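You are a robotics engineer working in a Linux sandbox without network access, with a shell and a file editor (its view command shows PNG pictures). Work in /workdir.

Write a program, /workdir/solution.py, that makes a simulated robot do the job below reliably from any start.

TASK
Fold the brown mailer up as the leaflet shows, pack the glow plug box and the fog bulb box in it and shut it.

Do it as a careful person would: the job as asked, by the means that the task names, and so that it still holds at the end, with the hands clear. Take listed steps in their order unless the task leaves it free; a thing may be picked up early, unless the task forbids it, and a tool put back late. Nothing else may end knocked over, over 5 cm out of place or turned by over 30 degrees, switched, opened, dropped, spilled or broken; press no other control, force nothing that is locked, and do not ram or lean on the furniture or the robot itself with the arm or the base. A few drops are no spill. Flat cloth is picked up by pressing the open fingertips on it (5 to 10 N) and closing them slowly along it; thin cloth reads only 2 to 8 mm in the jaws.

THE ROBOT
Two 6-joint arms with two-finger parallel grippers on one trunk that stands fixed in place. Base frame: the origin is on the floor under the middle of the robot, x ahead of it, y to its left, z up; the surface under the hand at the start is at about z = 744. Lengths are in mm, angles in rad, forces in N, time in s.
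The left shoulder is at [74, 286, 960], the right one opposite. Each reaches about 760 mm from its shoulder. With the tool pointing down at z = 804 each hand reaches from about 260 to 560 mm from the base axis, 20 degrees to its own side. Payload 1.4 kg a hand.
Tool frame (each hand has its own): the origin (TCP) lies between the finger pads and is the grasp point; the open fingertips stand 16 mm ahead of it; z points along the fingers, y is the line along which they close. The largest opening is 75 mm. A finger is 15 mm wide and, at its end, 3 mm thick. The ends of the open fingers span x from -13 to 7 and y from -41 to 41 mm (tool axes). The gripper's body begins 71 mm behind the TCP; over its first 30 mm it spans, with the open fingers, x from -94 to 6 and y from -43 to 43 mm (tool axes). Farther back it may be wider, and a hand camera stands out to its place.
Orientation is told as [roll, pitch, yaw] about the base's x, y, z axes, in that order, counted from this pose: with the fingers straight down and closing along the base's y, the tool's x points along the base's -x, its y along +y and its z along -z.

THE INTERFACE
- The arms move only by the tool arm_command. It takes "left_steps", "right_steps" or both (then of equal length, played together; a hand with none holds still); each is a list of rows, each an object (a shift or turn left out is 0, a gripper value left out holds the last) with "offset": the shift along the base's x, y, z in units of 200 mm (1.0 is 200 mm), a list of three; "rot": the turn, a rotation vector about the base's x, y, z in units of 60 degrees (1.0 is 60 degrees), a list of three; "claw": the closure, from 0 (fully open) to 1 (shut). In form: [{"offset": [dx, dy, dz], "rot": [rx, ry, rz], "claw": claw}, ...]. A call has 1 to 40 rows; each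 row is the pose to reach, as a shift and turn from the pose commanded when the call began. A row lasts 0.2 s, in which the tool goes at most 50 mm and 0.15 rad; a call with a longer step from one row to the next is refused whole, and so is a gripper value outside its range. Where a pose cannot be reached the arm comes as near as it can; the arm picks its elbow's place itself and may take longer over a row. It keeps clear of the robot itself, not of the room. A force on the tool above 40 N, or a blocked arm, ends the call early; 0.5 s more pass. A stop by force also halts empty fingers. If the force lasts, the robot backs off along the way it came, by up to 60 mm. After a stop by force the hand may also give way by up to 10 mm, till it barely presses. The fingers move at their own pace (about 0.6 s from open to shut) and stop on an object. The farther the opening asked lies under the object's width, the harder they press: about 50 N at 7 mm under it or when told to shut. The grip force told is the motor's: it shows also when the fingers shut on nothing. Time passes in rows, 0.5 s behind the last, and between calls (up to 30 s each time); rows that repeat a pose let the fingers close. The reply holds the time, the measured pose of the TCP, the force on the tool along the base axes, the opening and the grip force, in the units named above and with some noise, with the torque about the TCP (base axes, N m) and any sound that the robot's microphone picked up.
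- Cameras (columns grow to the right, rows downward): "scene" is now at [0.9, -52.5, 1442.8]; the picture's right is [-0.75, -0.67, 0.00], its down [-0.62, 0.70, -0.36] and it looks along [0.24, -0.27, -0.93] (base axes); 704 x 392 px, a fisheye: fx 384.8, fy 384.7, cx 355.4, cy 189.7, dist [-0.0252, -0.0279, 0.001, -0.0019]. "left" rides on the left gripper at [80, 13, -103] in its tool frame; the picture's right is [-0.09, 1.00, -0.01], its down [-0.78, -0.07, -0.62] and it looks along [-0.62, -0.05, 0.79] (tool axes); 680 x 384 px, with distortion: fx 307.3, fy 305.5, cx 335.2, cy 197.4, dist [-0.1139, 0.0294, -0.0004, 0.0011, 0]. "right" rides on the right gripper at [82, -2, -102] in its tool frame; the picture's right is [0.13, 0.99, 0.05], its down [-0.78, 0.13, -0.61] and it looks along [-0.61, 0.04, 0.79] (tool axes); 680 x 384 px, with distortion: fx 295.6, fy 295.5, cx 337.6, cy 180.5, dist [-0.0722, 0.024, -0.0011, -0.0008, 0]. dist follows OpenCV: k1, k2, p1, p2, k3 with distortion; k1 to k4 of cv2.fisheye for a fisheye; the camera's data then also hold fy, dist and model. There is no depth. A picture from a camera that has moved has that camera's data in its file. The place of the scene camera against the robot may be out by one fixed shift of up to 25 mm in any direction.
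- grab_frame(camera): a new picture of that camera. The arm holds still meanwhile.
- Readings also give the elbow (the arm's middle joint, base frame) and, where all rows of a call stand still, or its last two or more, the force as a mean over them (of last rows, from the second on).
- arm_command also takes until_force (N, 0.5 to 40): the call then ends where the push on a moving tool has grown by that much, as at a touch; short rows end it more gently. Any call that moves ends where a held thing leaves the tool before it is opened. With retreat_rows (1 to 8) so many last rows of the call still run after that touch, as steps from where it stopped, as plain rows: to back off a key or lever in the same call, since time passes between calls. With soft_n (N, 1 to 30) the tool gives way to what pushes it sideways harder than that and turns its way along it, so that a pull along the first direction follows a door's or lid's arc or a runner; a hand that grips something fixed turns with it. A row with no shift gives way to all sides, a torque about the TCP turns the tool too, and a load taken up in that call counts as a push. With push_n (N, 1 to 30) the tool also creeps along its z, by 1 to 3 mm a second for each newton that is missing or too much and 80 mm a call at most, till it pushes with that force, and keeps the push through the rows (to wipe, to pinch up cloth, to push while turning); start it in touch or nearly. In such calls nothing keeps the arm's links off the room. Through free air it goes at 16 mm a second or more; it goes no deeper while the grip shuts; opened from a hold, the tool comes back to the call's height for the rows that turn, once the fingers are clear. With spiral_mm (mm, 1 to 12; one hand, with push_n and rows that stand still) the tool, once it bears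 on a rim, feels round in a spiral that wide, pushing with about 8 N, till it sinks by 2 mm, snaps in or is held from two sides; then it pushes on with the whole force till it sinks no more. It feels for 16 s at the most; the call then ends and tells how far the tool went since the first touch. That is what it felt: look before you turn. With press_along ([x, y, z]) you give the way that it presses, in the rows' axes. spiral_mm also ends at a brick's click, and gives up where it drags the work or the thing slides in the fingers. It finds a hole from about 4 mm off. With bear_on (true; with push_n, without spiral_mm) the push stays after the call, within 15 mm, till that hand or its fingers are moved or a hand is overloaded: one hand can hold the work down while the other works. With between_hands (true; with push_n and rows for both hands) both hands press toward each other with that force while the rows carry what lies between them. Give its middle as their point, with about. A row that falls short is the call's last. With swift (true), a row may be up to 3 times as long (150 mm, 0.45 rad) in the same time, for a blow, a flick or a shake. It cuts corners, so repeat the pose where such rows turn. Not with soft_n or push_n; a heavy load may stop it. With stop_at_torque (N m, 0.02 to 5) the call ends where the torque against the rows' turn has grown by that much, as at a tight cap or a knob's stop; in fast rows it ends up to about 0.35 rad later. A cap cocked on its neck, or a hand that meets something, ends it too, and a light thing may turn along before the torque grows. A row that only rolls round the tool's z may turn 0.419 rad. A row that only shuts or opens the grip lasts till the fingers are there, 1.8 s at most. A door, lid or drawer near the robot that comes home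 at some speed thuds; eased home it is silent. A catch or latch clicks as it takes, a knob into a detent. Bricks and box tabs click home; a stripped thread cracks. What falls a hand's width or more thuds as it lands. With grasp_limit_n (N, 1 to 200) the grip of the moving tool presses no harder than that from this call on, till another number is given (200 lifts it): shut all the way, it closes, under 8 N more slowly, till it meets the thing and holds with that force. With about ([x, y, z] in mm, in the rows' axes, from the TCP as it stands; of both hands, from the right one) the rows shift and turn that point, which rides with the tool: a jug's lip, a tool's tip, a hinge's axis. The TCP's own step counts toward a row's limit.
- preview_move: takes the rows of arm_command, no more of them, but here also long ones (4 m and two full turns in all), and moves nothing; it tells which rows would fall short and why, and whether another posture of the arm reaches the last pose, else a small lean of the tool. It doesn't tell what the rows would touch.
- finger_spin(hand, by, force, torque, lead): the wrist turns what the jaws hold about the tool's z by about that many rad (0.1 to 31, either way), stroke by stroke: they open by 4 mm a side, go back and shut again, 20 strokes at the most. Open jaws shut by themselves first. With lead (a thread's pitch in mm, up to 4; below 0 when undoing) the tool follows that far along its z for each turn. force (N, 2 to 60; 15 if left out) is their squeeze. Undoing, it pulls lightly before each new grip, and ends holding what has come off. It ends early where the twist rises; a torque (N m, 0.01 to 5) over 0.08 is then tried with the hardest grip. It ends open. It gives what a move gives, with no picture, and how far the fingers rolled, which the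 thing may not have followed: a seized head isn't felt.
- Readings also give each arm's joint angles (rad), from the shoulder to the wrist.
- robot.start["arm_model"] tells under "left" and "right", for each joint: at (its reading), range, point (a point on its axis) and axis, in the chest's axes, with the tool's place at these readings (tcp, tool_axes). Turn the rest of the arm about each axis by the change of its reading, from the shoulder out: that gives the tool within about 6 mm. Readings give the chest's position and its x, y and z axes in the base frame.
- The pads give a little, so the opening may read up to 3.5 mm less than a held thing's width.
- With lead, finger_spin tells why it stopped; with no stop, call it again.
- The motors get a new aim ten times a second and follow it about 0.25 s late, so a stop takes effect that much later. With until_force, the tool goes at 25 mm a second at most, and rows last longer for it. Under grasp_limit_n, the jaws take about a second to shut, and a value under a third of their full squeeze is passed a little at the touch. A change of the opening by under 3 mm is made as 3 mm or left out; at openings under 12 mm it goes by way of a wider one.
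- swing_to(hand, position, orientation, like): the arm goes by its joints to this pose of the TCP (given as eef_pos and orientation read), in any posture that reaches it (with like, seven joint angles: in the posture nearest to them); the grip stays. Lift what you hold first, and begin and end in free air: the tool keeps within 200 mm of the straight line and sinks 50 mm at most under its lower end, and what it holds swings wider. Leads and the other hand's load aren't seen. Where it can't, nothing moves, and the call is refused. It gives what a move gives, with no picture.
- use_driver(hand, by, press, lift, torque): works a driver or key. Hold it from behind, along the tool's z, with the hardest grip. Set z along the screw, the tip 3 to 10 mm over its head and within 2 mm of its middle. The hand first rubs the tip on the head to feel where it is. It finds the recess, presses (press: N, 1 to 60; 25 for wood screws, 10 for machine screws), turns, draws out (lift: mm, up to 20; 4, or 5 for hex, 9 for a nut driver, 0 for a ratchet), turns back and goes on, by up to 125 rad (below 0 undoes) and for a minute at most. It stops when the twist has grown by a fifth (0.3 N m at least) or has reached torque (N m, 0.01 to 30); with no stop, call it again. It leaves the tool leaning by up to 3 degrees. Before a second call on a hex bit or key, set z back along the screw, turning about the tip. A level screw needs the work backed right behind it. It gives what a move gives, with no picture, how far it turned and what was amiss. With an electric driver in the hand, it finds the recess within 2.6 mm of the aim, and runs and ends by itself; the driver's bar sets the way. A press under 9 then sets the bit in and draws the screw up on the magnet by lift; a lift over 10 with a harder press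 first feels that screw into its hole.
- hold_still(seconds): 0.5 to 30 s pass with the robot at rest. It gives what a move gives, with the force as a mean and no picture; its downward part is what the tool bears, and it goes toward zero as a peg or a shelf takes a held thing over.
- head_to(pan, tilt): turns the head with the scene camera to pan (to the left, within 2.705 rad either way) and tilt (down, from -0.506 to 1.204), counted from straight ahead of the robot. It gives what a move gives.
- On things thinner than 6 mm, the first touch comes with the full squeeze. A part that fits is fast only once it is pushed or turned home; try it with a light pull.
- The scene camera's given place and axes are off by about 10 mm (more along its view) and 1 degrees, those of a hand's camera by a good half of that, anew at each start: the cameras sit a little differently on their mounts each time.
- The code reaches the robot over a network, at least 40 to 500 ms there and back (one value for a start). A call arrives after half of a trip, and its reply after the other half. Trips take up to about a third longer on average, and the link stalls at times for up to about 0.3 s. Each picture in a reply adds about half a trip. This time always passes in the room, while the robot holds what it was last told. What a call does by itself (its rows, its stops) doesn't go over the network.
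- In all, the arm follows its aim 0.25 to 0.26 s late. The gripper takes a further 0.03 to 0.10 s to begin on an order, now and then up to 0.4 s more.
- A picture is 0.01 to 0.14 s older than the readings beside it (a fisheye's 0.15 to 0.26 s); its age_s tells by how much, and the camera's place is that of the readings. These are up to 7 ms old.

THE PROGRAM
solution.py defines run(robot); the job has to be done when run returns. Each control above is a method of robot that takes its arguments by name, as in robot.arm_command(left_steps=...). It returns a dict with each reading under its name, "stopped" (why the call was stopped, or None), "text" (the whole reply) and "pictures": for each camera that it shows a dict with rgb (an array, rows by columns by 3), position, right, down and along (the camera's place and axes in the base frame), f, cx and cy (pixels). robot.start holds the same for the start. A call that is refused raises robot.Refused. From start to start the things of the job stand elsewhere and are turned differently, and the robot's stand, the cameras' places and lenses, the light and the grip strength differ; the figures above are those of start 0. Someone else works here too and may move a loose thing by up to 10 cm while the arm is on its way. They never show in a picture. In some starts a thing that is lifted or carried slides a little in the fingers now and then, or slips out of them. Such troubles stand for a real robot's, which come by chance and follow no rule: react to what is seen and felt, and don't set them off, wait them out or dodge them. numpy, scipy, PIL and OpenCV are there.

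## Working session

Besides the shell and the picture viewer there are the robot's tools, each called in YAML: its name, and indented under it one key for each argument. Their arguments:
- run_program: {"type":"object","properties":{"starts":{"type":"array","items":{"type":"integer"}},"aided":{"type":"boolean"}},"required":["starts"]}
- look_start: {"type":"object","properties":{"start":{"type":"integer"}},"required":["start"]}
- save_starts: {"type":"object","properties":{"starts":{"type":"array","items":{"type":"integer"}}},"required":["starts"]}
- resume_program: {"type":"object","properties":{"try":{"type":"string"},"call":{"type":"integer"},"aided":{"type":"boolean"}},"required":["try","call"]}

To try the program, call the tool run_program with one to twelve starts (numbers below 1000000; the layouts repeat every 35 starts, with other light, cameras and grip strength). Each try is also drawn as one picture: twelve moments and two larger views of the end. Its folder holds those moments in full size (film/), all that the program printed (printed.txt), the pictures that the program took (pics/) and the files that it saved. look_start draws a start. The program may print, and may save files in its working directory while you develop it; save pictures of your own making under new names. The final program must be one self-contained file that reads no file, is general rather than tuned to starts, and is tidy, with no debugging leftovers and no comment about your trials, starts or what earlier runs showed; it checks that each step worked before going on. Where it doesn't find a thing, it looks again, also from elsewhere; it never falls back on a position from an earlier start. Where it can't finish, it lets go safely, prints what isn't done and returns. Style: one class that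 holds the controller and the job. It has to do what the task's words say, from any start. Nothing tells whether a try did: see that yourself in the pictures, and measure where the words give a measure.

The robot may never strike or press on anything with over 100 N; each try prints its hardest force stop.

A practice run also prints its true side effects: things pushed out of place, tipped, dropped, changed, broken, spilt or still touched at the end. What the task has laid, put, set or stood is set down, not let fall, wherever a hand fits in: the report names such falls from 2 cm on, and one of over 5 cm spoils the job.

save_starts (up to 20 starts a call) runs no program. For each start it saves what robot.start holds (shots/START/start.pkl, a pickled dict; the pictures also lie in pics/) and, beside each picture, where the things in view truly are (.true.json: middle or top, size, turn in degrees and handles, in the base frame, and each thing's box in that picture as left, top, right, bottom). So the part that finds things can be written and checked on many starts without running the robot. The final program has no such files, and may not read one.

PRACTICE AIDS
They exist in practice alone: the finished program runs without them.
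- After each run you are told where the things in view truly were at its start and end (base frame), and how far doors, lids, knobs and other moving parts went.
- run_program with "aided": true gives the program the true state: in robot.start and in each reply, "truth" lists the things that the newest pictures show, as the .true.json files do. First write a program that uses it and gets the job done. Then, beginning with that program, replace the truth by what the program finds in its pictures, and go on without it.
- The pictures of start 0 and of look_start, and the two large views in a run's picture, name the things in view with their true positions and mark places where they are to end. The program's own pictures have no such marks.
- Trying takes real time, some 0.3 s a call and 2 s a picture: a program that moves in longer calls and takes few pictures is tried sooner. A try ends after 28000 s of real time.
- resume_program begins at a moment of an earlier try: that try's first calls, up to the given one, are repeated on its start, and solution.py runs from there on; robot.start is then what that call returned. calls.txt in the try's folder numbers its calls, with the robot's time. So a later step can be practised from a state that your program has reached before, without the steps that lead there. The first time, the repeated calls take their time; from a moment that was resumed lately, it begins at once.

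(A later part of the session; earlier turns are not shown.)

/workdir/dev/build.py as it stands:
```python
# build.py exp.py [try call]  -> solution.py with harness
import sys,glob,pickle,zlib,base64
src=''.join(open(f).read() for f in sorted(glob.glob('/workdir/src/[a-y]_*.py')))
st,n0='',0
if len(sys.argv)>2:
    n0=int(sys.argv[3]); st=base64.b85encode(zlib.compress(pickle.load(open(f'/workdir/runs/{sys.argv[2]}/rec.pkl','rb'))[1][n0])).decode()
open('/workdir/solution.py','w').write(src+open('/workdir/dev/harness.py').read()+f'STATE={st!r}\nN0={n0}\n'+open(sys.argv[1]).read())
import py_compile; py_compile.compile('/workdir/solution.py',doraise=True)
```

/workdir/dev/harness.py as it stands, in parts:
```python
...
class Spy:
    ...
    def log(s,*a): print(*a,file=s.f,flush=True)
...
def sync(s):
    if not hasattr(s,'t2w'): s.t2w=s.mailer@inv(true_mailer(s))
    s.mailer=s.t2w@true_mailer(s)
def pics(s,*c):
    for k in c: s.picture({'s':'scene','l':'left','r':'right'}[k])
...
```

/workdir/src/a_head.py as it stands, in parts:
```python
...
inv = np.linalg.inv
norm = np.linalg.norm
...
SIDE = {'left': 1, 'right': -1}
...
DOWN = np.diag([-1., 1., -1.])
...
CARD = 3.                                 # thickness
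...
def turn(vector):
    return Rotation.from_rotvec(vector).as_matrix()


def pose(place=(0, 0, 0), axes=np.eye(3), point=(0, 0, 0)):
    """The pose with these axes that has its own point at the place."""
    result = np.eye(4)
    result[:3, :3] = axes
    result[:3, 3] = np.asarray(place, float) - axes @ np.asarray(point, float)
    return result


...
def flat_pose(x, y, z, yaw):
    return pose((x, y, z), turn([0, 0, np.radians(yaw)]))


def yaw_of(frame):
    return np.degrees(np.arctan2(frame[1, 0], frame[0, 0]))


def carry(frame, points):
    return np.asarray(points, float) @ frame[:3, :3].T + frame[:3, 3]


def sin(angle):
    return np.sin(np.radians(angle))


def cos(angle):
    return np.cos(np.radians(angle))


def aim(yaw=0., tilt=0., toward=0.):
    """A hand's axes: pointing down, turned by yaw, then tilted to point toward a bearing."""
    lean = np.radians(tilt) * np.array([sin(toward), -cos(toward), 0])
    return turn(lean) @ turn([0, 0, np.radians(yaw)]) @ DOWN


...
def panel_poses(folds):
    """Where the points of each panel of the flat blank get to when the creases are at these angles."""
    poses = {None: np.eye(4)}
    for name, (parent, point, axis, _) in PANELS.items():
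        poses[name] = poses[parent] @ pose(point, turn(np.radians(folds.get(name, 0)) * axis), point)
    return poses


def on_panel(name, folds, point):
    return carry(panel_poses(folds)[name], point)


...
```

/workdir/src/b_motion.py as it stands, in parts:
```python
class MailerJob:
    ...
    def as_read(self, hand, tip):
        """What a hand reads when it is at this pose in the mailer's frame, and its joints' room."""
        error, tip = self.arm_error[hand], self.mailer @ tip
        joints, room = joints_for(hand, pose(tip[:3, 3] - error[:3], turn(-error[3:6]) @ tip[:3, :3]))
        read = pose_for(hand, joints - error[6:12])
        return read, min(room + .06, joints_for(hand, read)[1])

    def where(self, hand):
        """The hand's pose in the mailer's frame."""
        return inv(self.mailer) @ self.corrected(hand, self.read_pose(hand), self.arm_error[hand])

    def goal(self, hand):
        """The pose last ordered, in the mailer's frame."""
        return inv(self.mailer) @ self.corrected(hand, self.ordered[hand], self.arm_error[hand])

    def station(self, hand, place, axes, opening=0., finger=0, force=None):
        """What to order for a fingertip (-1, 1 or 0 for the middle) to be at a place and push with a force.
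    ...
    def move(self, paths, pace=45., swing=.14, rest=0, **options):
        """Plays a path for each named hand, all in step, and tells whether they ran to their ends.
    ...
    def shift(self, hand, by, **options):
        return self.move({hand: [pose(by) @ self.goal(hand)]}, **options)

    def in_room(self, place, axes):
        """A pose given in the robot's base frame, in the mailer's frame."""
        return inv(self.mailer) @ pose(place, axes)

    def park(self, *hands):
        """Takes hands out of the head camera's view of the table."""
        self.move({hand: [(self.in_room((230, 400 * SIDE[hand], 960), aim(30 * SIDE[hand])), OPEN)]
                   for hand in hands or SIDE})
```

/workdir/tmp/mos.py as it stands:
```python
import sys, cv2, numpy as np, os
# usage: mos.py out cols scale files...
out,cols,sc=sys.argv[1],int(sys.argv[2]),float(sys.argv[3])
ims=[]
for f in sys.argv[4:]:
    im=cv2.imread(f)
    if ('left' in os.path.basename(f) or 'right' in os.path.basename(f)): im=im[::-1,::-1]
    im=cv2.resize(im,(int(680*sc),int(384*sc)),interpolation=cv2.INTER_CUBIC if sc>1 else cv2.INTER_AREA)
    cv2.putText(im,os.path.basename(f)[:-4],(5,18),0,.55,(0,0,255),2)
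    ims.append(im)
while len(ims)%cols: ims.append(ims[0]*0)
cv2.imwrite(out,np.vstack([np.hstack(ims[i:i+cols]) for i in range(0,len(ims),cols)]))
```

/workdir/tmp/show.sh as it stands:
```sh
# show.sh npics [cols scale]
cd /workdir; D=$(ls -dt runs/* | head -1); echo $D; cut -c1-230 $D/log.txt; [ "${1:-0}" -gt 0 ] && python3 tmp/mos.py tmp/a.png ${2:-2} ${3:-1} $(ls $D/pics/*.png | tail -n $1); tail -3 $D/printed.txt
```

resume_program:
  try: "015_start10"
  call: 63
  aided: true

```text
start 10: the program ran to its end; ended at 120 s after 11 calls; force stops 0; side effects: pk mailer is still touched; pk mailer right front ear is still touched; picture: runs/025_start10/film.png
truly, at the start (base frame, mm): brown mailer middle [429.0, -73.0, 749.0], turned -90.0 degrees; glow plug box middle [341.0, -331.0, 760.0], turned 115.0 degrees; brown mailer inside top [433.0, -73.0, 751.0], turned -90.0 degrees; fog bulb box middle [407.0, 386.0, 761.0], turned -118.0 degrees; brown mailer right front ear middle [348.0, -193.0, 749.0], turned to -0.0 degrees (shut 90.0, open 0.0); brown mailer left front ear middle [347.0, 46.0, 749.0], turned to -0.0 degrees (shut 90.0, open 0.0); brown mailer right outer wall middle [430.0, -198.0, 749.0], turned to -0.0 degrees (shut 90.0, open 0.0); brown mailer right wall top middle [430.0, -228.0, 749.0], turned to 0.0 degrees (shut 90.0, open 0.0); brown mailer right inner wall middle [430.0, -258.0, 749.0], turned to 0.0 degrees (shut 90.0, open 0.0); brown mailer left inner wall middle [429.0, 111.0, 749.0], turned to 0.0 degrees (shut 90.0, open 0.0); brown mailer left wall top middle [429.0, 81.0, 749.0], turned to 0.0 degrees (shut 90.0, open 0.0); brown mailer left outer wall middle [429.0, 52.0, 749.0], turned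 to -0.0 degrees (shut 90.0, open 0.0); brown mailer front wall middle [347.0, -74.0, 749.0], turned to 0.0 degrees (shut 90.0, open 0.0); brown mailer right back ear middle [511.0, -193.0, 749.0], turned to 0.0 degrees (shut 90.0, open 0.0); brown mailer left back ear middle [511.0, 46.0, 749.0], turned to 0.0 degrees (shut 90.0, open 0.0); brown mailer back wall middle [512.0, -73.0, 749.0], turned to -0.0 degrees (shut 90.0, open 0.0)
truly, at the end (base frame, mm): brown mailer middle [390.0, -11.0, 749.0], turned -94.0 degrees; glow plug box middle [341.0, -331.0, 760.0], turned 115.0 degrees; brown mailer inside top [394.0, -11.0, 751.0], turned -94.0 degrees; fog bulb box middle [407.0, 386.0, 761.0], turned -118.0 degrees; brown mailer right front ear middle [301.0, -106.0, 773.0], turned to 76.0 degrees (shut 90.0, open 0.0); brown mailer front wall middle [307.0, -5.0, 749.0], turned to 0.0 degrees (shut 90.0, open 0.0); brown mailer left outer wall middle [398.0, 114.0, 749.0], turned to 0.0 degrees (shut 90.0, open 0.0); brown mailer right outer wall middle [381.0, -135.0, 749.0], turned to -0.0 degrees (shut 90.0, open 0.0); brown mailer left front ear middle [317.0, 114.0, 749.0], turned to 0.0 degrees (shut 90.0, open 0.0); brown mailer right wall top middle [379.0, -165.0, 749.0], turned to 0.1 degrees (shut 90.0, open 0.0); brown mailer back wall middle [473.0, -16.0, 749.0], turned to 0.0 degrees (shut 90.0, open 0.0); brown mailer left wall top middle [401.0, 144.0, 749.0], turned to 0.4 degrees (shut 90.0, open 0.0); brown mailer right inner wall middle [377.0, -194.0, 749.0], turned to -0.0 degrees (shut 90.0, open 0.0); brown mailer left back ear middle [480.0, 103.0, 749.0], turned to 0.1 degrees (shut 90.0, open 0.0); brown mailer left inner wall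 middle [403.0, 173.0, 750.0], turned to 0.0 degrees (shut 90.0, open 0.0); brown mailer right back ear middle [463.0, -136.0, 749.0], turned to 0.0 degrees (shut 90.0, open 0.0)
truly, parts that move: brown mailer right front ear turns from 90 (shut) to 0 (open) degrees: -0 at the start, -0 to 76 on the way, 76 at the end; brown mailer left front ear turns from 90 (shut) to 0 (open) degrees: -0 at the start, -0 to -0 on the way, 0 at the end; brown mailer right outer wall turns from 90 (shut) to 0 (open) degrees: -0 at the start, -0 to -0 on the way, -0 at the end; brown mailer right wall top turns from 90 (shut) to 0 (open) degrees: 0 at the start, 0 to 0.1 on the way, 0.1 at the end; brown mailer right inner wall turns from 90 (shut) to 0 (open) degrees: 0 at the start, 0 to 0 on the way, -0 at the end; brown mailer left inner wall turns from 90 (shut) to 0 (open) degrees: 0 at the start, 0 to 0 on the way, 0 at the end; brown mailer left wall top turns from 90 (shut) to 0 (open) degrees: 0 at the start, 0 to 0.4 on the way, 0.4 at the end; brown mailer left outer wall turns from 90 (shut) to 0 (open) degrees: -0 at the start, -0 to -0 on the way, 0 at the end
```

```bash
cd /workdir && sh tmp/show.sh 2 2 .8
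```

```text
runs/025_start10
64 l(-26 25 27) e(-1.6 1.2 0.3) F(-3 0 1) w0 r(-81 -141 23) e(-0.4 -3.1 -0.7) F(-2 -0 2) w30 M(-8 -4 2|0/0) 
65 l(-28 62 -26) e(-4.8 -31.4 25.0) F(1 1 28) w0 r(-80 -143 1) e(-1.9 -1.0 2.0) F(-2 -1 4) w30 M(-8 -4 2|0/0) 
   A [ -80.6 -158.7    0.7]
66 r(-75 -111 6) e(-5.4 -19.3 -2.4) F(-1 -7 4) w30 M(-8 -4 2|0/0) 
   A [ -79.2 -145.4    1.4]
67 r(-77 -114 15) e(-3.2 -16.7 -5.6) F(-1 -4 -2) w30 M(-8 -4 2|0/0) rfe=6
   A [ -78.6 -145.6    7.6]
68 r(-77 -113 24) e(-3.2 -16.1 -5.2) F(-0 -4 -1) w30 M(-8 -4 2|0/0) rfe=16
   A [ -78.5 -144.    16.4]
69 r(-77 -110 35) e(-3.3 -14.2 -4.3) F(1 -5 0) w30 M(-8 -4 2|0/0) rfe=31
   A [ -78.7 -138.8   28.7]
70 r(-78 -104 44) e(-3.1 -12.0 -3.3) F(0 -4 2) w30 M(-8 -4 2|0/0) rfe=45
   A [ -78.9 -131.2   38.9]
72 r(-81 -137 8) e(-2.0 -2.6 1.3) F(-0 1 2) w30 M(-8 -4 2|0/0) rfe=14
   A [ -82.1 -154.6    7. ]
73 r(-81 -90 44) e(-0.2 -1.5 -1.1) F(-0 -2 -1) w30 M(-8 -4 2|0/0) rfe=76
   A [ -79.7 -105.6   39. ]
t= 119.6
```

```bash
cd /workdir
cat > src/d_slide.py <<'E'
    # ------------------------------------------------------------------------- sliding the mailer
    def within_reach(self, hand, place, axes):
        """These axes (base frame), leaning away from the shoulder just as far as the place's distance needs."""
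        bearing = np.degrees(np.arctan2(place[1] - 300 * SIDE[hand], place[0] - 60))
        for tilt in range(0, 61, 2):
            leaning = aim(0, tilt, bearing) @ DOWN @ axes
            if self.as_read(hand, self.in_room(place, leaning))[1] > .08:
                break
        return leaning

    def slide(self, spots, target, yaws=(0, 0), over=30):
        """Presses shut fingers on spots of the mailer and takes it along to a pose on the table."""
        start, middle = self.mailer, np.mean([(*spot, CARD) for spot in spots.values()], 0)
        twist = yaw_of(inv(start) @ target)
        way = [pose((1 - share) * carry(start, middle) + share * carry(target, middle),
                    turn([0, 0, np.radians(yaw_of(start) + share * twist)]), middle) for share in np.linspace(0, 1, 7)]
        down, along, up = {}, {}, {}
        for (hand, spot), yaw in zip(spots.items(), yaws):
            places = np.array([carry(frame, (*spot, CARD)) for frame in way])
            axes = [start[:3, :3].T @ self.within_reach(hand, place, aim(yaw)) for place in places]
            places = carry(inv(start), places)
            heading = np.gradient(places, axis=0)
            forces = 4 * heading / (norm(heading, axis=1)[:, None] + .3) - (0, 0, 10)
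            down[hand] = [self.station(hand, places[0] + (0, 0, over), axes[0])]
            along[hand] = [self.station(hand, places[0] + (0, 0, 5), axes[0]),
                           self.station(hand, places[0], axes[0], force=(0, 0, -10))]
            along[hand] += [self.station(hand, *both, force=force) for *both, force in zip(places, axes, forces)]
            along[hand] += [along[hand][-1], self.station(hand, places[-1], axes[-1], force=(0, 0, -6))]
            up[hand] = [self.station(hand, places[-1] + (0, 0, over), axes[-1])]
        self.move(down)
        self.move({hand: along[hand] + up[hand] for hand in spots}, pace=16)
        self.mailer = target

E
cat > tmp/e.py <<'E'
class Dev(MailerJob):
    def main(s):
        s.sync()
        s.move({h:[s.station(h,(30,110*g,120),aim())] for h,g in SIDE.items()})
        s.slide({'left':(40,120),'right':(-20,-120)},flat_pose(345,0,s.mailer[2,3],25))
        s.park(); s.pics('s'); s.shift('left',(0,0,1))
E
python3 dev/build.py tmp/e.py 015_start10 63
```

```text
(no output)
```

resume_program:
  try: "015_start10"
  call: 63
  aided: true

```text
start 10: the program ran to its end; ended at 114 s after 6 calls; force stops 0; side effects: none; picture: runs/026_start10/film.png
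truly, at the start (base frame, mm): brown mailer middle [429.0, -73.0, 749.0], turned -90.0 degrees; glow plug box middle [341.0, -331.0, 760.0], turned 115.0 degrees; brown mailer inside top [433.0, -73.0, 751.0], turned -90.0 degrees; fog bulb box middle [407.0, 386.0, 761.0], turned -118.0 degrees; brown mailer right front ear middle [348.0, -193.0, 749.0], turned to -0.0 degrees (shut 90.0, open 0.0); brown mailer left front ear middle [347.0, 46.0, 749.0], turned to -0.0 degrees (shut 90.0, open 0.0); brown mailer right outer wall middle [430.0, -198.0, 749.0], turned to -0.0 degrees (shut 90.0, open 0.0); brown mailer right wall top middle [430.0, -228.0, 749.0], turned to 0.0 degrees (shut 90.0, open 0.0); brown mailer right inner wall middle [430.0, -258.0, 749.0], turned to 0.0 degrees (shut 90.0, open 0.0); brown mailer left inner wall middle [429.0, 111.0, 749.0], turned to 0.0 degrees (shut 90.0, open 0.0); brown mailer left wall top middle [429.0, 81.0, 749.0], turned to 0.0 degrees (shut 90.0, open 0.0); brown mailer left outer wall middle [429.0, 52.0, 749.0], turned to -0.0 degrees (shut 90.0, open 0.0); brown mailer front wall middle [347.0, -74.0, 749.0], turned to 0.0 degrees (shut 90.0, open 0.0); brown mailer right back ear middle [511.0, -193.0, 749.0], turned to 0.0 degrees (shut 90.0, open 0.0); brown mailer left back ear middle [511.0, 46.0, 749.0], turned to 0.0 degrees (shut 90.0, open 0.0); brown mailer back wall middle [512.0, -73.0, 749.0], turned to -0.0 degrees (shut 90.0, open 0.0)
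truly, at the end (base frame, mm): brown mailer middle [357.0, -2.0, 749.0], turned -75.0 degrees; glow plug box middle [341.0, -331.0, 760.0], turned 115.0 degrees; brown mailer inside top [361.0, -1.0, 751.0], turned -75.0 degrees; fog bulb box middle [407.0, 386.0, 761.0], turned -118.0 degrees; brown mailer left inner wall middle [309.0, 176.0, 750.0], turned to 0.0 degrees (shut 90.0, open 0.0); brown mailer left wall top middle [317.0, 148.0, 749.0], turned to 0.4 degrees (shut 90.0, open 0.0); brown mailer right front ear middle [309.0, -139.0, 749.0], turned to 0.0 degrees (shut 90.0, open 0.0); brown mailer right inner wall middle [404.0, -180.0, 749.0], turned to -0.0 degrees (shut 90.0, open 0.0); brown mailer left outer wall middle [324.0, 119.0, 749.0], turned to -0.0 degrees (shut 90.0, open 0.0); brown mailer right wall top middle [397.0, -152.0, 749.0], turned to 0.1 degrees (shut 90.0, open 0.0); brown mailer left front ear middle [247.0, 92.0, 749.0], turned to 0.0 degrees (shut 90.0, open 0.0); brown mailer left back ear middle [405.0, 135.0, 749.0], turned to 0.1 degrees (shut 90.0, open 0.0); brown mailer right outer wall middle [389.0, -123.0, 749.0], turned to -0.0 degrees (shut 90.0, open 0.0); brown mailer left lid wing middle [489.0, 143.0, 749.0], turned to 0.0 degrees (shut 90.0, open 0.0); brown mailer front wall middle [277.0, -23.0, 749.0], turned to 0.0 degrees (shut 90.0, open 0.0)
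truly, parts that move: brown mailer right front ear turns from 90 (shut) to 0 (open) degrees: -0 at the start, -0 to -0 on the way, 0 at the end; brown mailer left front ear turns from 90 (shut) to 0 (open) degrees: -0 at the start, -0 to -0 on the way, 0 at the end; brown mailer right outer wall turns from 90 (shut) to 0 (open) degrees: -0 at the start, -0 to -0 on the way, -0 at the end; brown mailer right wall top turns from 90 (shut) to 0 (open) degrees: 0 at the start, 0 to 0.1 on the way, 0.1 at the end; brown mailer right inner wall turns from 90 (shut) to 0 (open) degrees: 0 at the start, 0 to 0 on the way, -0 at the end; brown mailer left inner wall turns from 90 (shut) to 0 (open) degrees: 0 at the start, 0 to 0 on the way, 0 at the end; brown mailer left wall top turns from 90 (shut) to 0 (open) degrees: 0 at the start, 0 to 0.4 on the way, 0.4 at the end; brown mailer left outer wall turns from 90 (shut) to 0 (open) degrees: -0 at the start, -0 to -0 on the way, -0 at the end
```

```bash
cd /workdir && sh tmp/show.sh 1 1 1
```

```text
runs/026_start10
64 l(28 110 120) e(2.2 -5.0 -0.1) F(-3 0 0) w0 r(28 -110 120) e(2.8 3.4 -0.7) F(-2 -1 -0) w0 M(-8 -4 2|0/0) 
65 l(39 120 33) e(-4.2 -0.4 3.7) F(-0 -1 2) w0 r(-21 -120 33) e(-8.2 -3.6 0.8) F(1 1 -1) w0 M(-8 -4 2|0/0) 
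66 l(-78 128 33) e(1.6 1.0 -3.4) F(0 1 -1) w0 r(-14 -111 33) e(1.4 0.2 -3.8) F(0 1 -2) w0 M(-41 3 2|19/0) 
67 l(65 411 215) e(4.8 -0.1 -1.2) F(-1 -1 -0) w75 r(-273 -314 215) e(3.0 -3.9 -2.7) F(-0 -0 -1) w74 M(10 -7 2|-10/0) 
69 l(65 411 216) e(1.1 0.8 -0.4) F(-0 -0 -2) w75 M(10 -7 2|-10/0) 
t= 114.2
```

```bash
cd /workdir && python3 - <<'E'
s=open('src/d_slide.py').read()
i=s.index("        down, along, up = {}")
s=s[:i]+'''        places = {hand: np.array([carry(inv(start) @ frame, (*spot, CARD)) for frame in way])
                  for hand, spot in spots.items()}
        axes = {hand: [start[:3, :3].T @ self.within_reach(hand, place, aim(yaw))
                       for place in carry(start, places[hand])] for hand, yaw in zip(spots, yaws)}

        def at(hand, step, height=0., press=0., drag=0.):
            heading = np.gradient(places[hand], axis=0)[step]
            return self.station(hand, places[hand][step] + (0, 0, height), axes[hand][step],
                                force=drag * heading / (norm(heading) + .5) - (0, 0, press))

        self.move({hand: [at(hand, 0, over)] for hand in spots})
        self.move({hand: [at(hand, 0, 5), at(hand, 0, 0, 9)] for hand in spots}, pace=12)
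        ends = {hand: places[hand][-1] + self.where(hand)[:3, 3] - places[hand][0] for hand in spots}
        self.move({hand: [at(hand, step, 0, 9, 5) for step in range(len(way))] for hand in spots}, pace=16)
        for _ in range(3):
            short = {hand: (ends[hand] - self.where(hand)[:3, 3]) * (1, 1, 0) for hand in spots}
            if max(map(norm, short.values())) < 3:
                break
            self.move({hand: [pose(np.clip(short[hand], -15, 15)) @ self.goal(hand)] for hand in spots}, pace=10)
        self.move({hand: [pose((0, 0, rise)) @ self.where(hand) for rise in (0, over)] for hand in spots}, pace=16)
        self.mailer = target

'''
open('src/d_slide.py','w').write(s)
E
python3 dev/build.py tmp/e.py 015_start10 63
```

```text
(no output)
```

resume_program:
  try: "015_start10"
  call: 63
  aided: true

```text
start 10: the program ran to its end; ended at 119 s after 11 calls; force stops 0; side effects: none; picture: runs/027_start10/film.png
truly, at the start (base frame, mm): brown mailer middle [429.0, -73.0, 749.0], turned -90.0 degrees; glow plug box middle [341.0, -331.0, 760.0], turned 115.0 degrees; brown mailer inside top [433.0, -73.0, 751.0], turned -90.0 degrees; fog bulb box middle [407.0, 386.0, 761.0], turned -118.0 degrees; brown mailer right front ear middle [348.0, -193.0, 749.0], turned to -0.0 degrees (shut 90.0, open 0.0); brown mailer left front ear middle [347.0, 46.0, 749.0], turned to -0.0 degrees (shut 90.0, open 0.0); brown mailer right outer wall middle [430.0, -198.0, 749.0], turned to -0.0 degrees (shut 90.0, open 0.0); brown mailer right wall top middle [430.0, -228.0, 749.0], turned to 0.0 degrees (shut 90.0, open 0.0); brown mailer right inner wall middle [430.0, -258.0, 749.0], turned to 0.0 degrees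 (shut 90.0, open 0.0); brown mailer left inner wall middle [429.0, 111.0, 749.0], turned to 0.0 degrees (shut 90.0, open 0.0); brown mailer left wall top middle [429.0, 81.0, 749.0], turned to 0.0 degrees (shut 90.0, open 0.0); brown mailer left outer wall middle [429.0, 52.0, 749.0], turned to -0.0 degrees (shut 90.0, open 0.0); brown mailer front wall middle [347.0, -74.0, 749.0], turned to 0.0 degrees (shut 90.0, open 0.0); brown mailer right back ear middle [511.0, -193.0, 749.0], turned to 0.0 degrees (shut 90.0, open 0.0); brown mailer left back ear middle [511.0, 46.0, 749.0], turned to 0.0 degrees (shut 90.0, open 0.0); brown mailer back wall middle [512.0, -73.0, 749.0], turned to -0.0 degrees (shut 90.0, open 0.0)
truly, at the end (base frame, mm): brown mailer middle [349.0, 2.0, 749.0], turned -71.0 degrees; glow plug box middle [341.0, -331.0, 760.0], turned 115.0 degrees; brown mailer inside top [352.0, 4.0, 751.0], turned -71.0 degrees; fog bulb box middle [407.0, 386.0, 761.0], turned -118.0 degrees; brown mailer left inner wall middle [287.0, 176.0, 750.0], turned to 0.0 degrees (shut 90.0, open 0.0); brown mailer left wall top middle [297.0, 148.0, 749.0], turned to 0.4 degrees (shut 90.0, open 0.0); brown mailer right front ear middle [311.0, -138.0, 749.0], turned to 0.0 degrees (shut 90.0, open 0.0); brown mailer left outer wall middle [307.0, 120.0, 749.0], turned to -0.0 degrees (shut 90.0, open 0.0); brown mailer right inner wall middle [410.0, -171.0, 749.0], turned to -0.0 degrees (shut 90.0, open 0.0); brown mailer left back ear middle [386.0, 142.0, 749.0], turned to 0.1 degrees (shut 90.0, open 0.0); brown mailer left front ear middle [232.0, 88.0, 749.0], turned to 0.0 degrees (shut 90.0, open 0.0); brown mailer right wall top middle [400.0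, -144.0, 749.0], turned to 0.1 degrees (shut 90.0, open 0.0); brown mailer right outer wall middle [390.0, -115.0, 749.0], turned to -0.0 degrees (shut 90.0, open 0.0); brown mailer left lid wing middle [470.0, 158.0, 749.0], turned to 0.0 degrees (shut 90.0, open 0.0); brown mailer front wall middle [271.0, -25.0, 749.0], turned to 0.0 degrees (shut 90.0, open 0.0)
truly, parts that move: brown mailer right front ear turns from 90 (shut) to 0 (open) degrees: -0 at the start, -0 to -0 on the way, 0 at the end; brown mailer left front ear turns from 90 (shut) to 0 (open) degrees: -0 at the start, -0 to -0 on the way, 0 at the end; brown mailer right outer wall turns from 90 (shut) to 0 (open) degrees: -0 at the start, -0 to -0 on the way, -0 at the end; brown mailer right wall top turns from 90 (shut) to 0 (open) degrees: 0 at the start, 0 to 0.1 on the way, 0.1 at the end; brown mailer right inner wall turns from 90 (shut) to 0 (open) degrees: 0 at the start, 0 to 0 on the way, -0 at the end; brown mailer left inner wall turns from 90 (shut) to 0 (open) degrees: 0 at the start, 0 to 0 on the way, 0 at the end; brown mailer left wall top turns from 90 (shut) to 0 (open) degrees: 0 at the start, 0 to 0.4 on the way, 0.4 at the end; brown mailer left outer wall turns from 90 (shut) to 0 (open) degrees: -0 at the start, -0 to -0 on the way, -0 at the end
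```

```bash
cd /workdir && sh tmp/show.sh 1 1 1
```

```text
runs/027_start10
64 l(28 110 120) e(2.2 -5.0 -0.1) F(-3 0 0) w0 r(28 -110 120) e(2.8 3.4 -0.7) F(-2 -1 -0) w0 M(-8 -4 2|0/0) 
65 l(39 120 33) e(-4.2 -0.4 3.7) F(-0 -1 2) w0 r(-21 -120 33) e(-8.2 -3.6 0.8) F(1 1 -1) w0 M(-8 -4 2|0/0) 
66 l(41 122 -5) e(-4.2 -1.6 7.7) F(2 -1 14) w0 r(-18 -122 -3) e(-3.9 0.6 5.4) F(2 2 13) w0 M(-8 -4 2|0/0) 
67 l(-100 133 1) e(24.4 -3.6 1.9) F(8 1 16) w0 r(-1 -94 -2) e(-11.1 -13.1 4.9) F(-3 -5 10) w0 M(-48 6 2|23/0) 
68 l(-105 132 1) e(28.5 -2.5 1.8) F(10 2 16) w0 r(-4 -99 -2) e(-8.5 -8.5 5.0) F(2 -1 13) w0 M(-48 6 2|23/0) 
69 l(-109 131 1) e(31.0 -2.1 1.5) F(10 3 17) w0 r(-6 -103 -2) e(-6.2 -4.5 4.8) F(2 0 13) w0 M(-49 6 2|23/0) 
70 l(-111 130 1) e(32.6 -1.8 1.6) F(10 2 18) w0 r(-9 -107 -2) e(-3.1 -1.7 4.9) F(2 1 12) w0 M(-49 6 2|23/0) 
71 l(-79 129 32) e(1.1 1.0 -2.5) F(-1 -1 -2) w0 r(-12 -109 33) e(0.8 1.1 -2.9) F(0 -0 -1) w0 M(-49 6 2|23/0) 
72 l(65 411 215) e(4.5 -0.1 -1.6) F(-2 -1 -1) w75 r(-273 -314 215) e(5.0 -2.7 -1.9) F(-0 -0 -1) w74 M(4 0 2|-6/0) 
74 l(65 411 216) e(-0.0 1.6 -0.8) F(-1 -2 -2) w75 M(4 0 2|-6/0) 
t= 118.6
```

View /workdir/tmp/a.png

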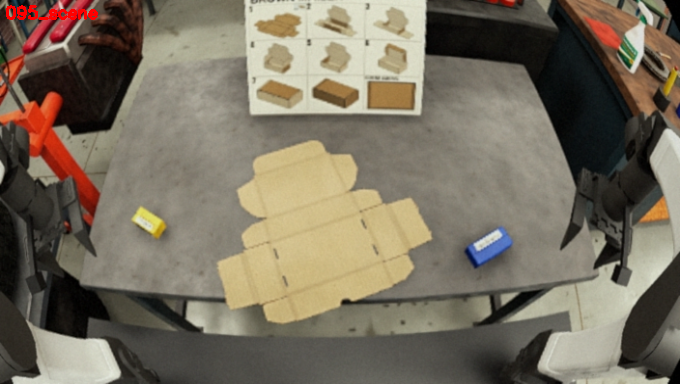

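```bash
cd /workdir && python3 - <<'E'
s=open('src/d_slide.py').read()
i=s.index("        self.move({hand: [at(hand, 0, 5), at")
j=s.index("        self.move({hand: [pose((0, 0, rise))")
s=s[:i]+'''        self.move({hand: [at(hand, 0, 5), at(hand, 0, 0, 8)] + [at(hand, step, 0, 8, 5) for step in range(len(way))]
                   for hand in spots}, pace=16)
'''+s[j:]
open('src/d_slide.py','w').write(s)
E
cat > tmp/e.py <<'E'
SHOW=['front']
class Dev(MailerJob):
    def HOLD(s,z,F=None): return s.station('left',(-25,25,z),aim(-25,25,-100),force=F)
    def A(s,p,F=None,t=8,w=30,pitch=0): return s.station('right',p,turn([0,-np.radians(pitch),0])@aim(0,t,90),w,-1,F)
    def E(s,th,F,dz=0,x=-80,**k): return s.A(on_panel('right front ear',{'right front ear':th},(x,-148.2,0))-[0,0,dz],F,**k)
    def main(s):
        h='right'; s.sync()
        def pr(): log('   A',carry(s.where(h),(-1.5,-s.opening[h]/2,0)))
        s.move({h:[s.A((-80,-156,120)),s.A((-80,-156,20))],'left':[s.HOLD(120),s.HOLD(25)]},rest=2)
        s.move({h:[s.A((-80,-156,0)),s.A((-80,-156,0),(0,0,-4))],'left':[s.HOLD(2),s.HOLD(2,(0,0,-25))]},pace=8,rest=1); pr()
        s.move({h:[s.E(0,(0,8,-4)),s.E(0,(0,6,-3))]+[s.E(th,5*np.array([0,cos(th),-sin(th)])) for th in (10,20,35,50,60)]},pace=7); pr()
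        s.move({h:[s.E(45,(0,2,-1)),s.E(30,(0,-3,0)),s.A((-84,-154,5))]},pace=8); pr()
        s.move({h:[s.E(t,(0,2*cos(t),0),d,-84,t=15) for t,d in ((22,15),(35,15),(50,15),(65,17),(80,22))]},pace=10); pr()
        def G(th,w,F=0):
            P=panel_poses({'front':th})['front']
            return s.station(h,carry(P,(-88,-96,20)),P[:3,:3]@aim(0,18,0),w,0,P[:3,:3]@(0,0,F))
        s.move({h:[G(0,24)]},pace=10); s.move({h:[G(0,0)]},rest=1); s.pics('r')
        for a in (20,40,55,65):
            s.move({h:[G(t,0,5) for t in (a-10,a)]},pace=8); log(s.as_read(h,s.goal(h))[1])
        s.pics('r')
        s.move({h:[G(t,0) for t in (55,45,35)]},pace=8)
        s.move({h:[G(35,24)]},rest=1); s.shift(h,(0,0,50)); s.pics('r','s')
E
python3 dev/build.py tmp/e.py 027_start10 74
```

```text
(no output)
```

resume_program:
  try: "027_start10"
  call: 74
  aided: true

```text
start 10: the program ran to its end; ended at 147 s after 18 calls; force stops 0; side effects: pk mailer is still touched; picture: runs/028_start10/film.png
truly, at the start (base frame, mm): brown mailer middle [429.0, -73.0, 749.0], turned -90.0 degrees; glow plug box middle [341.0, -331.0, 760.0], turned 115.0 degrees; brown mailer inside top [433.0, -73.0, 751.0], turned -90.0 degrees; fog bulb box middle [407.0, 386.0, 761.0], turned -118.0 degrees; brown mailer right front ear middle [348.0, -193.0, 749.0], turned to -0.0 degrees (shut 90.0, open 0.0); brown mailer left front ear middle [347.0, 46.0, 749.0], turned to -0.0 degrees (shut 90.0, open 0.0); brown mailer right outer wall middle [430.0, -198.0, 749.0], turned to -0.0 degrees (shut 90.0, open 0.0); brown mailer right wall top middle [430.0, -228.0, 749.0], turned to 0.0 degrees (shut 90.0, open 0.0); brown mailer right inner wall middle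 [430.0, -258.0, 749.0], turned to 0.0 degrees (shut 90.0, open 0.0); brown mailer left inner wall middle [429.0, 111.0, 749.0], turned to 0.0 degrees (shut 90.0, open 0.0); brown mailer left wall top middle [429.0, 81.0, 749.0], turned to 0.0 degrees (shut 90.0, open 0.0); brown mailer left outer wall middle [429.0, 52.0, 749.0], turned to -0.0 degrees (shut 90.0, open 0.0); brown mailer front wall middle [347.0, -74.0, 749.0], turned to 0.0 degrees (shut 90.0, open 0.0); brown mailer right back ear middle [511.0, -193.0, 749.0], turned to 0.0 degrees (shut 90.0, open 0.0); brown mailer left back ear middle [511.0, 46.0, 749.0], turned to 0.0 degrees (shut 90.0, open 0.0); brown mailer back wall middle [512.0, -73.0, 749.0], turned to -0.0 degrees (shut 90.0, open 0.0)
truly, at the end (base frame, mm): brown mailer middle [352.0, 4.0, 749.0], turned -69.0 degrees; glow plug box middle [341.0, -331.0, 760.0], turned 115.0 degrees; brown mailer inside top [356.0, 5.0, 751.0], turned -69.0 degrees; fog bulb box middle [407.0, 386.0, 761.0], turned -118.0 degrees; brown mailer front wall middle [276.0, -26.0, 758.0], turned to 20.2 degrees (shut 90.0, open 0.0); brown mailer right front ear middle [324.0, -126.0, 776.0], turned to 51.1 degrees (shut 90.0, open 0.0); brown mailer left outer wall middle [306.0, 120.0, 749.0], turned to 0.0 degrees (shut 90.0, open 0.0); brown mailer left front ear middle [233.0, 86.0, 758.0], turned to 0.0 degrees (shut 90.0, open 0.0); brown mailer back wall middle [429.0, 34.0, 749.0], turned to -0.0 degrees (shut 90.0, open 0.0); brown mailer right outer wall middle [397.0, -112.0, 749.0], turned to 0.0 degrees (shut 90.0, open 0.0); brown mailer left wall top middle [295.0, 148.0, 749.0], turned to 0.4 degrees (shut 90.0, open 0.0); brown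 mailer right wall top middle [408.0, -140.0, 749.0], turned to 0.1 degrees (shut 90.0, open 0.0); brown mailer left back ear middle [384.0, 145.0, 749.0], turned to 0.1 degrees (shut 90.0, open 0.0); brown mailer right inner wall middle [419.0, -167.0, 749.0], turned to -0.0 degrees (shut 90.0, open 0.0); brown mailer left inner wall middle [285.0, 175.0, 750.0], turned to 0.0 degrees (shut 90.0, open 0.0); brown mailer right back ear middle [472.0, -78.0, 749.0], turned to 0.1 degrees (shut 90.0, open 0.0)
truly, parts that move: brown mailer right front ear turns from 90 (shut) to 0 (open) degrees: -0 at the start, -0 to 90.5 on the way, 51.1 at the end; brown mailer left front ear turns from 90 (shut) to 0 (open) degrees: -0 at the start, -0 to -0 on the way, 0 at the end; brown mailer right outer wall turns from 90 (shut) to 0 (open) degrees: -0 at the start, -0 to -0 on the way, 0 at the end; brown mailer right wall top turns from 90 (shut) to 0 (open) degrees: 0 at the start, 0 to 0.1 on the way, 0.1 at the end; brown mailer right inner wall turns from 90 (shut) to 0 (open) degrees: 0 at the start, 0 to 0 on the way, -0 at the end; brown mailer left inner wall turns from 90 (shut) to 0 (open) degrees: 0 at the start, 0 to 0 on the way, 0 at the end; brown mailer left wall top turns from 90 (shut) to 0 (open) degrees: 0 at the start, 0 to 0.4 on the way, 0.4 at the end; brown mailer left outer wall turns from 90 (shut) to 0 (open) degrees: -0 at the start, -0 to -0 on the way, 0 at the end
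```

```bash
cd /workdir && sh tmp/show.sh 4 2 .8
```

```text
runs/028_start10
75 l(-26 26 27) e(0.1 -0.1 -0.3) F(-1 -1 2) w0 r(-82 -141 23) e(-1.2 -1.4 2.0) F(-1 0 2) w30 M(-8 -1 2|-0/0) 
76 l(-20 69 -23) e(-11.6 -34.1 21.7) F(2 2 29) w0 r(-80 -142 0) e(-2.0 -0.7 2.2) F(2 1 7) w30 M(-8 -1 2|-0/0) 
   A [ -80.8 -157.7    0.7]
77 r(-79 -100 49) e(-2.7 -9.8 -1.9) F(0 -3 2) w30 M(-8 -1 2|-0/0) rfe=55
   A [ -80.4 -124.7   44.6]
78 r(-85 -139 8) e(-2.6 -2.5 1.7) F(-1 0 1) w30 M(-8 -1 2|-0/0) rfe=14
   A [ -86.7 -156.5    7.3]
79 r(-85 -90 37) e(-1.0 -2.8 -1.1) F(2 0 0) w30 M(-8 -1 2|-0/0) rfe=72
   A [ -84.8 -107.1   31.9]
80 r(-89 -96 22) e(-6.4 -1.6 -2.1) F(2 1 -1) w24 M(-8 -1 2|-0/0) rfe=75
81 r(-89 -96 22) e(-4.3 0.5 -1.7) F(0 -0 1) w2 M(-8 -1 2|-0/0) rfe=90
83 r(-75 -95 32) e(-10.3 -2.2 -1.0) F(-5 -3 -4) w2 M(-8 -1 2|1/0) F=20 rfe=90
0.7667766332667343
84 r(-64 -95 40) e(-6.5 -3.1 0.2) F(-8 -4 -6) w2 M(-6 0 2|2/0) F=39 rfe=90
0.2297925283852047
85 r(-56 -96 43) e(-8.9 -2.9 -0.6) F(-3 -2 -0) w2 M(-5 -0 2|2/0) F=46 rfe=90 !! right hand out of reach, approached as far as the arm can: row 3 (row 3: joint 4 at its end (1 is at the shoulder); short by 8.0 mm and 0.122 rad)
-0.0005840082275412328
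86 r(-73 -100 45) e(8.3 1.6 -2.2) F(-6 -4 -1) w2 M(-5 -0 2|2/0) F=46 rfe=90 !! right hand out of reach, approached as far as the arm can: row 1 (row 1: joint 4 at its end (1 is at the shoulder); short by 7.0 mm and 0.052 rad)
-0.0032830025039876087
88 r(-73 -96 37) e(8.0 -2.8 4.9) F(-4 -3 0) w2 M(-5 -0 2|2/0) F=46 rfe=90 !! right hand out of reach, approached as far as the arm can: row 1 (row 1: joint 4 at its end (1 is at the shoulder); short by 9.0 mm and 0.14 rad)
89 r(-73 -96 37) e(-3.1 0.6 -2.3) F(3 2 -1) w24 M(-5 -0 2|2/0) F=20 rfe=79
90 r(-73 -96 87) e(5.6 3.2 -8.2) F(1 -0 -1) w24 M(-5 -0 2|2/0) F=20 rfe=51
t= 146.2
```

View /workdir/tmp/a.png

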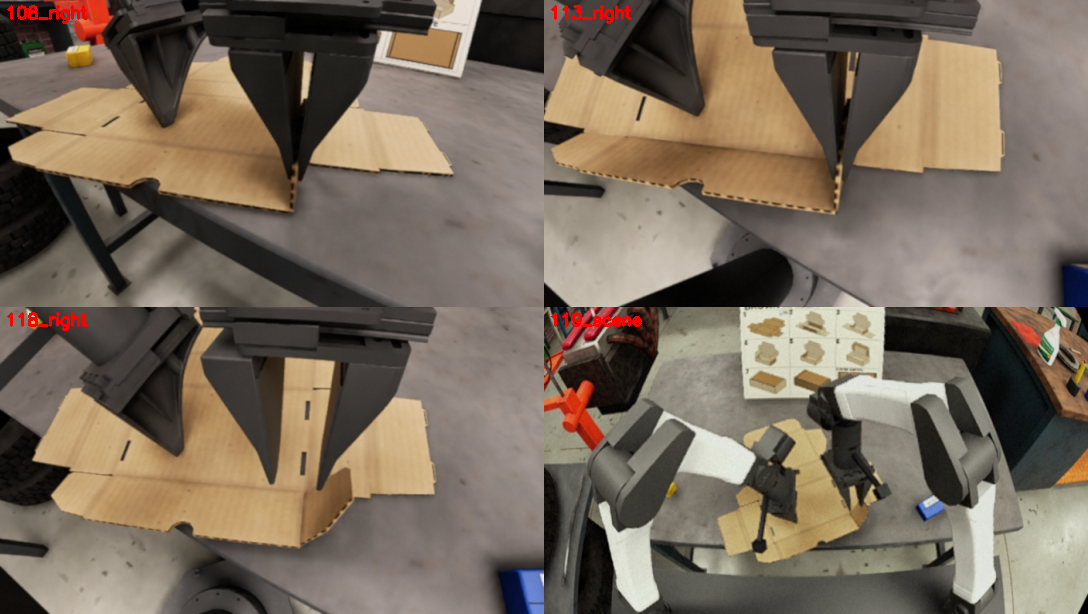

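```bash
cd /workdir
cp tmp/e.py tmp/e028.py
cat > tmp/e.py <<'E'
SHOW=['front']
class Dev(MailerJob):
    def HOLD(s,z,F=None): return s.station('left',(22,35,z),aim(-25,25,-100),force=F)
    def A(s,p,F=None,t=8,l=0): return s.station('right',p,turn([np.radians(l),0,0])@aim(90,t,0),75,1,F)
    def PUSH(s,th,k=1):
        F=np.array([np.interp(th,[0,30,60,90,140],[8,7,5,5,4]),0,np.interp(th,[0,10,60,90,140],[2,2,2,0,-4])])*k
        t=np.interp(th,[10,50],[15,22]); 
        p=on_panel('front',{'front':th},(-109.5,-66,0))+np.array([sin(t),0,-cos(t)])*12 if th<90-t else on_panel('front',{'front':th},(-97.5,-66,0))
        return s.A(p,F,t,np.interp(th,[30,100],[8,18]))
    def main(s):
        h='right'; s.sync()
        s.move({'left':[s.where('left'),pose((0,0,20))@s.where('left')]})
        s.move({h:[s.A((-116,-66,80),t=15,l=8),s.A((-116,-66,7),t=15,l=8)],'left':[s.HOLD(25),s.HOLD(2)]},pace=25)
        s.move({'left':[s.HOLD(2,(0,0,-25))]},pace=12); s.pics('r')
        for a,b in ((20,45),(45,70),(70,100),(100,125),(125,140),(140,150),(150,160)):
            s.move({h:[s.PUSH(t) for t in np.linspace(a,b,5)[a>20:]]},pace=8); log('   A',carry(s.where(h),(-1.5,37.5,0)))
            if s.robot.T['front wall']['now']>137: break
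            if b>20 and s.robot.T['front wall']['now']<b/2: return s.pics('r')
        s.pics('r','s')
        s.move({h:[s.PUSH(t,.5) for t in np.arange(b,45,-6)]},pace=6)
        for k in range(2):
            s.move({h:[s.PUSH(t) for t in np.linspace(50,b,10)]},pace=12)
            s.move({h:[s.PUSH(t,.5) for t in np.arange(b,45,-6)]},pace=6)
        s.pics('r')
E
python3 dev/build.py tmp/e.py 028_start10 92
```

```text
(no output)
```

resume_program:
  try: "028_start10"
  call: 92
  aided: true

```text
start 10: the program ran to its end; ended at 188 s after 19 calls; force stops 0; side effects: pk mailer is still touched; picture: runs/029_start10/film.png
truly, at the start (base frame, mm): brown mailer middle [429.0, -73.0, 749.0], turned -90.0 degrees; glow plug box middle [341.0, -331.0, 760.0], turned 115.0 degrees; brown mailer inside top [433.0, -73.0, 751.0], turned -90.0 degrees; fog bulb box middle [407.0, 386.0, 761.0], turned -118.0 degrees; brown mailer right front ear middle [348.0, -193.0, 749.0], turned to -0.0 degrees (shut 90.0, open 0.0); brown mailer left front ear middle [347.0, 46.0, 749.0], turned to -0.0 degrees (shut 90.0, open 0.0); brown mailer right outer wall middle [430.0, -198.0, 749.0], turned to -0.0 degrees (shut 90.0, open 0.0); brown mailer right wall top middle [430.0, -228.0, 749.0], turned to 0.0 degrees (shut 90.0, open 0.0); brown mailer right inner wall middle [430.0, -258.0, 749.0], turned to 0.0 degrees (shut 90.0, open 0.0); brown mailer left inner wall middle [429.0, 111.0, 749.0], turned to 0.0 degrees (shut 90.0, open 0.0); brown mailer left wall top middle [429.0, 81.0, 749.0], turned to 0.0 degrees (shut 90.0, open 0.0); brown mailer left outer wall middle [429.0, 52.0, 749.0], turned to -0.0 degrees (shut 90.0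, open 0.0); brown mailer front wall middle [347.0, -74.0, 749.0], turned to 0.0 degrees (shut 90.0, open 0.0); brown mailer right back ear middle [511.0, -193.0, 749.0], turned to 0.0 degrees (shut 90.0, open 0.0); brown mailer left back ear middle [511.0, 46.0, 749.0], turned to 0.0 degrees (shut 90.0, open 0.0); brown mailer back wall middle [512.0, -73.0, 749.0], turned to -0.0 degrees (shut 90.0, open 0.0)
truly, at the end (base frame, mm): brown mailer middle [369.0, 8.0, 749.0], turned -60.0 degrees; brown mailer inside top [372.0, 10.0, 751.0], turned -60.0 degrees; fog bulb box middle [407.0, 386.0, 761.0], turned -118.0 degrees; brown mailer right front ear middle [375.0, -116.0, 781.0], turned to 50.8 degrees (shut 90.0, open 0.0); brown mailer front wall middle [306.0, -28.0, 770.0], turned to 53.1 degrees (shut 90.0, open 0.0); brown mailer back wall middle [441.0, 49.0, 749.0], turned to 0.0 degrees (shut 90.0, open 0.0); brown mailer left outer wall middle [307.0, 116.0, 749.0], turned to 0.2 degrees (shut 90.0, open 0.0); brown mailer left back ear middle [380.0, 152.0, 749.0], turned to 0.1 degrees (shut 90.0, open 0.0); brown mailer left wall top middle [292.0, 142.0, 750.0], turned to 0.4 degrees (shut 90.0, open 0.0); brown mailer right outer wall middle [431.0, -100.0, 749.0], turned to 0.0 degrees (shut 90.0, open 0.0); brown mailer left front ear middle [247.0, 76.0, 769.0], turned to 0.0 degrees (shut 90.0, open 0.0); brown mailer left inner wall middle [277.0, 167.0, 750.0], turned to 0.0 degrees (shut 90.0, open 0.0); brown mailer lid middle [511.0, 90.0, 749.0], turned to -0.0 degrees (shut 90.0, open 0.0); brown mailer right inner wall middle [461.0, -152.0, 749.0], turned to -0.0 degrees (shut 90.0, open 0.0); brown mailer left lid wing middle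 [460.0, 183.0, 749.0], turned to 0.0 degrees (shut 90.0, open 0.0); brown mailer right back ear middle [499.0, -55.0, 749.0], turned to 0.1 degrees (shut 90.0, open 0.0)
truly, parts that move: brown mailer right front ear turns from 90 (shut) to 0 (open) degrees: -0 at the start, -0 to 90.5 on the way, 50.8 at the end; brown mailer left front ear turns from 90 (shut) to 0 (open) degrees: -0 at the start, -0 to -0 on the way, 0 at the end; brown mailer right outer wall turns from 90 (shut) to 0 (open) degrees: -0 at the start, -0 to 0.1 on the way, 0 at the end; brown mailer right wall top turns from 90 (shut) to 0 (open) degrees: 0 at the start, 0 to 0.1 on the way, 0.1 at the end; brown mailer right inner wall turns from 90 (shut) to 0 (open) degrees: 0 at the start, 0 to 0 on the way, -0 at the end; brown mailer left inner wall turns from 90 (shut) to 0 (open) degrees: 0 at the start, 0 to 0 on the way, 0 at the end; brown mailer left wall top turns from 90 (shut) to 0 (open) degrees: 0 at the start, 0 to 0.4 on the way, 0.4 at the end; brown mailer left outer wall turns from 90 (shut) to 0 (open) degrees: -0 at the start, -0 to 0.2 on the way, 0.2 at the end
```

```bash
cd /workdir && sh tmp/show.sh 4 2 .8
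```

```text
runs/029_start10
93 l(-32 36 18) e(-0.6 -3.0 -1.6) F(-0 -0 -1) w0 M(-8 -0 2|-1/0) F=20 rfe=51
94 l(21 36 4) e(-1.8 2.0 2.0) F(-0 1 4) w0 r(-80 -69 18) e(-4.3 -0.6 -3.1) F(-1 1 1) w75 M(-8 -0 2|-1/0) F=20 rfe=51
95 l(26 77 -23) e(-9.5 -33.6 22.1) F(-1 0 28) w0 M(-8 -0 2|-1/0) F=20 rfe=51
97 r(-24 -65 60) e(-26.0 -2.0 -18.2) F(-4 0 -1) w75 M(-5 -0 2|1/0) F=44 rfe=51
   A [-85.  -62.8  28.5]
98 r(-11 -68 71) e(-19.9 -0.2 -15.3) F(-5 -2 -5) w75 M(-5 -0 2|1/0) F=70 rfe=51
   A [-65.1 -62.4  41.8]
99 r(7 -71 71) e(-18.2 1.0 -12.5) F(-7 -3 2) w75 M(-3 -1 2|2/0) F=93 rfe=51
   A [-46.3 -63.2  45.3]
100 r(18 -72 60) e(-28.3 2.7 -15.4) F(-9 -3 6) w75 M(-3 -1 2|2/0) F=93 rfe=51
   A [-46.1 -62.8  34.4]
101 r(22 -73 51) e(-33.3 2.9 -15.3) F(-9 -3 6) w75 M(-3 -1 2|2/0) F=93 rfe=51
   A [-46.8 -63.5  26.2]
102 r(27 -73 45) e(-37.4 2.6 -16.7) F(-10 -4 7) w75 M(-3 -0 2|2/0) F=93 rfe=51
   A [-46.6 -63.8  19.7]
103 r(30 -73 39) e(-41.1 1.1 -19.5) F(-8 -4 3) w75 M(-1 -1 2|3/0) F=81 rfe=51
   A [-47.2 -65.4  11.1]
106 r(-39 -68 51) e(0.1 2.9 -2.4) F(0 -0 1) w75 M(6 -3 2|6/0) F=52 rfe=51
107 r(30 -73 39) e(-30.6 -0.3 -15.1) F(-8 -4 4) w75 M(6 -3 2|6/0) F=85 rfe=51
108 r(-39 -68 51) e(0.1 2.5 -2.7) F(-2 -0 1) w75 M(8 -2 2|7/0) F=53 rfe=51
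109 r(30 -73 39) e(-28.2 0.1 -14.0) F(-8 -3 4) w75 M(8 -2 2|7/0) F=84 rfe=51
110 r(-39 -68 51) e(-0.2 3.4 -3.0) F(-1 -2 1) w75 M(9 -3 2|8/0) F=53 rfe=51
t= 187.5
```

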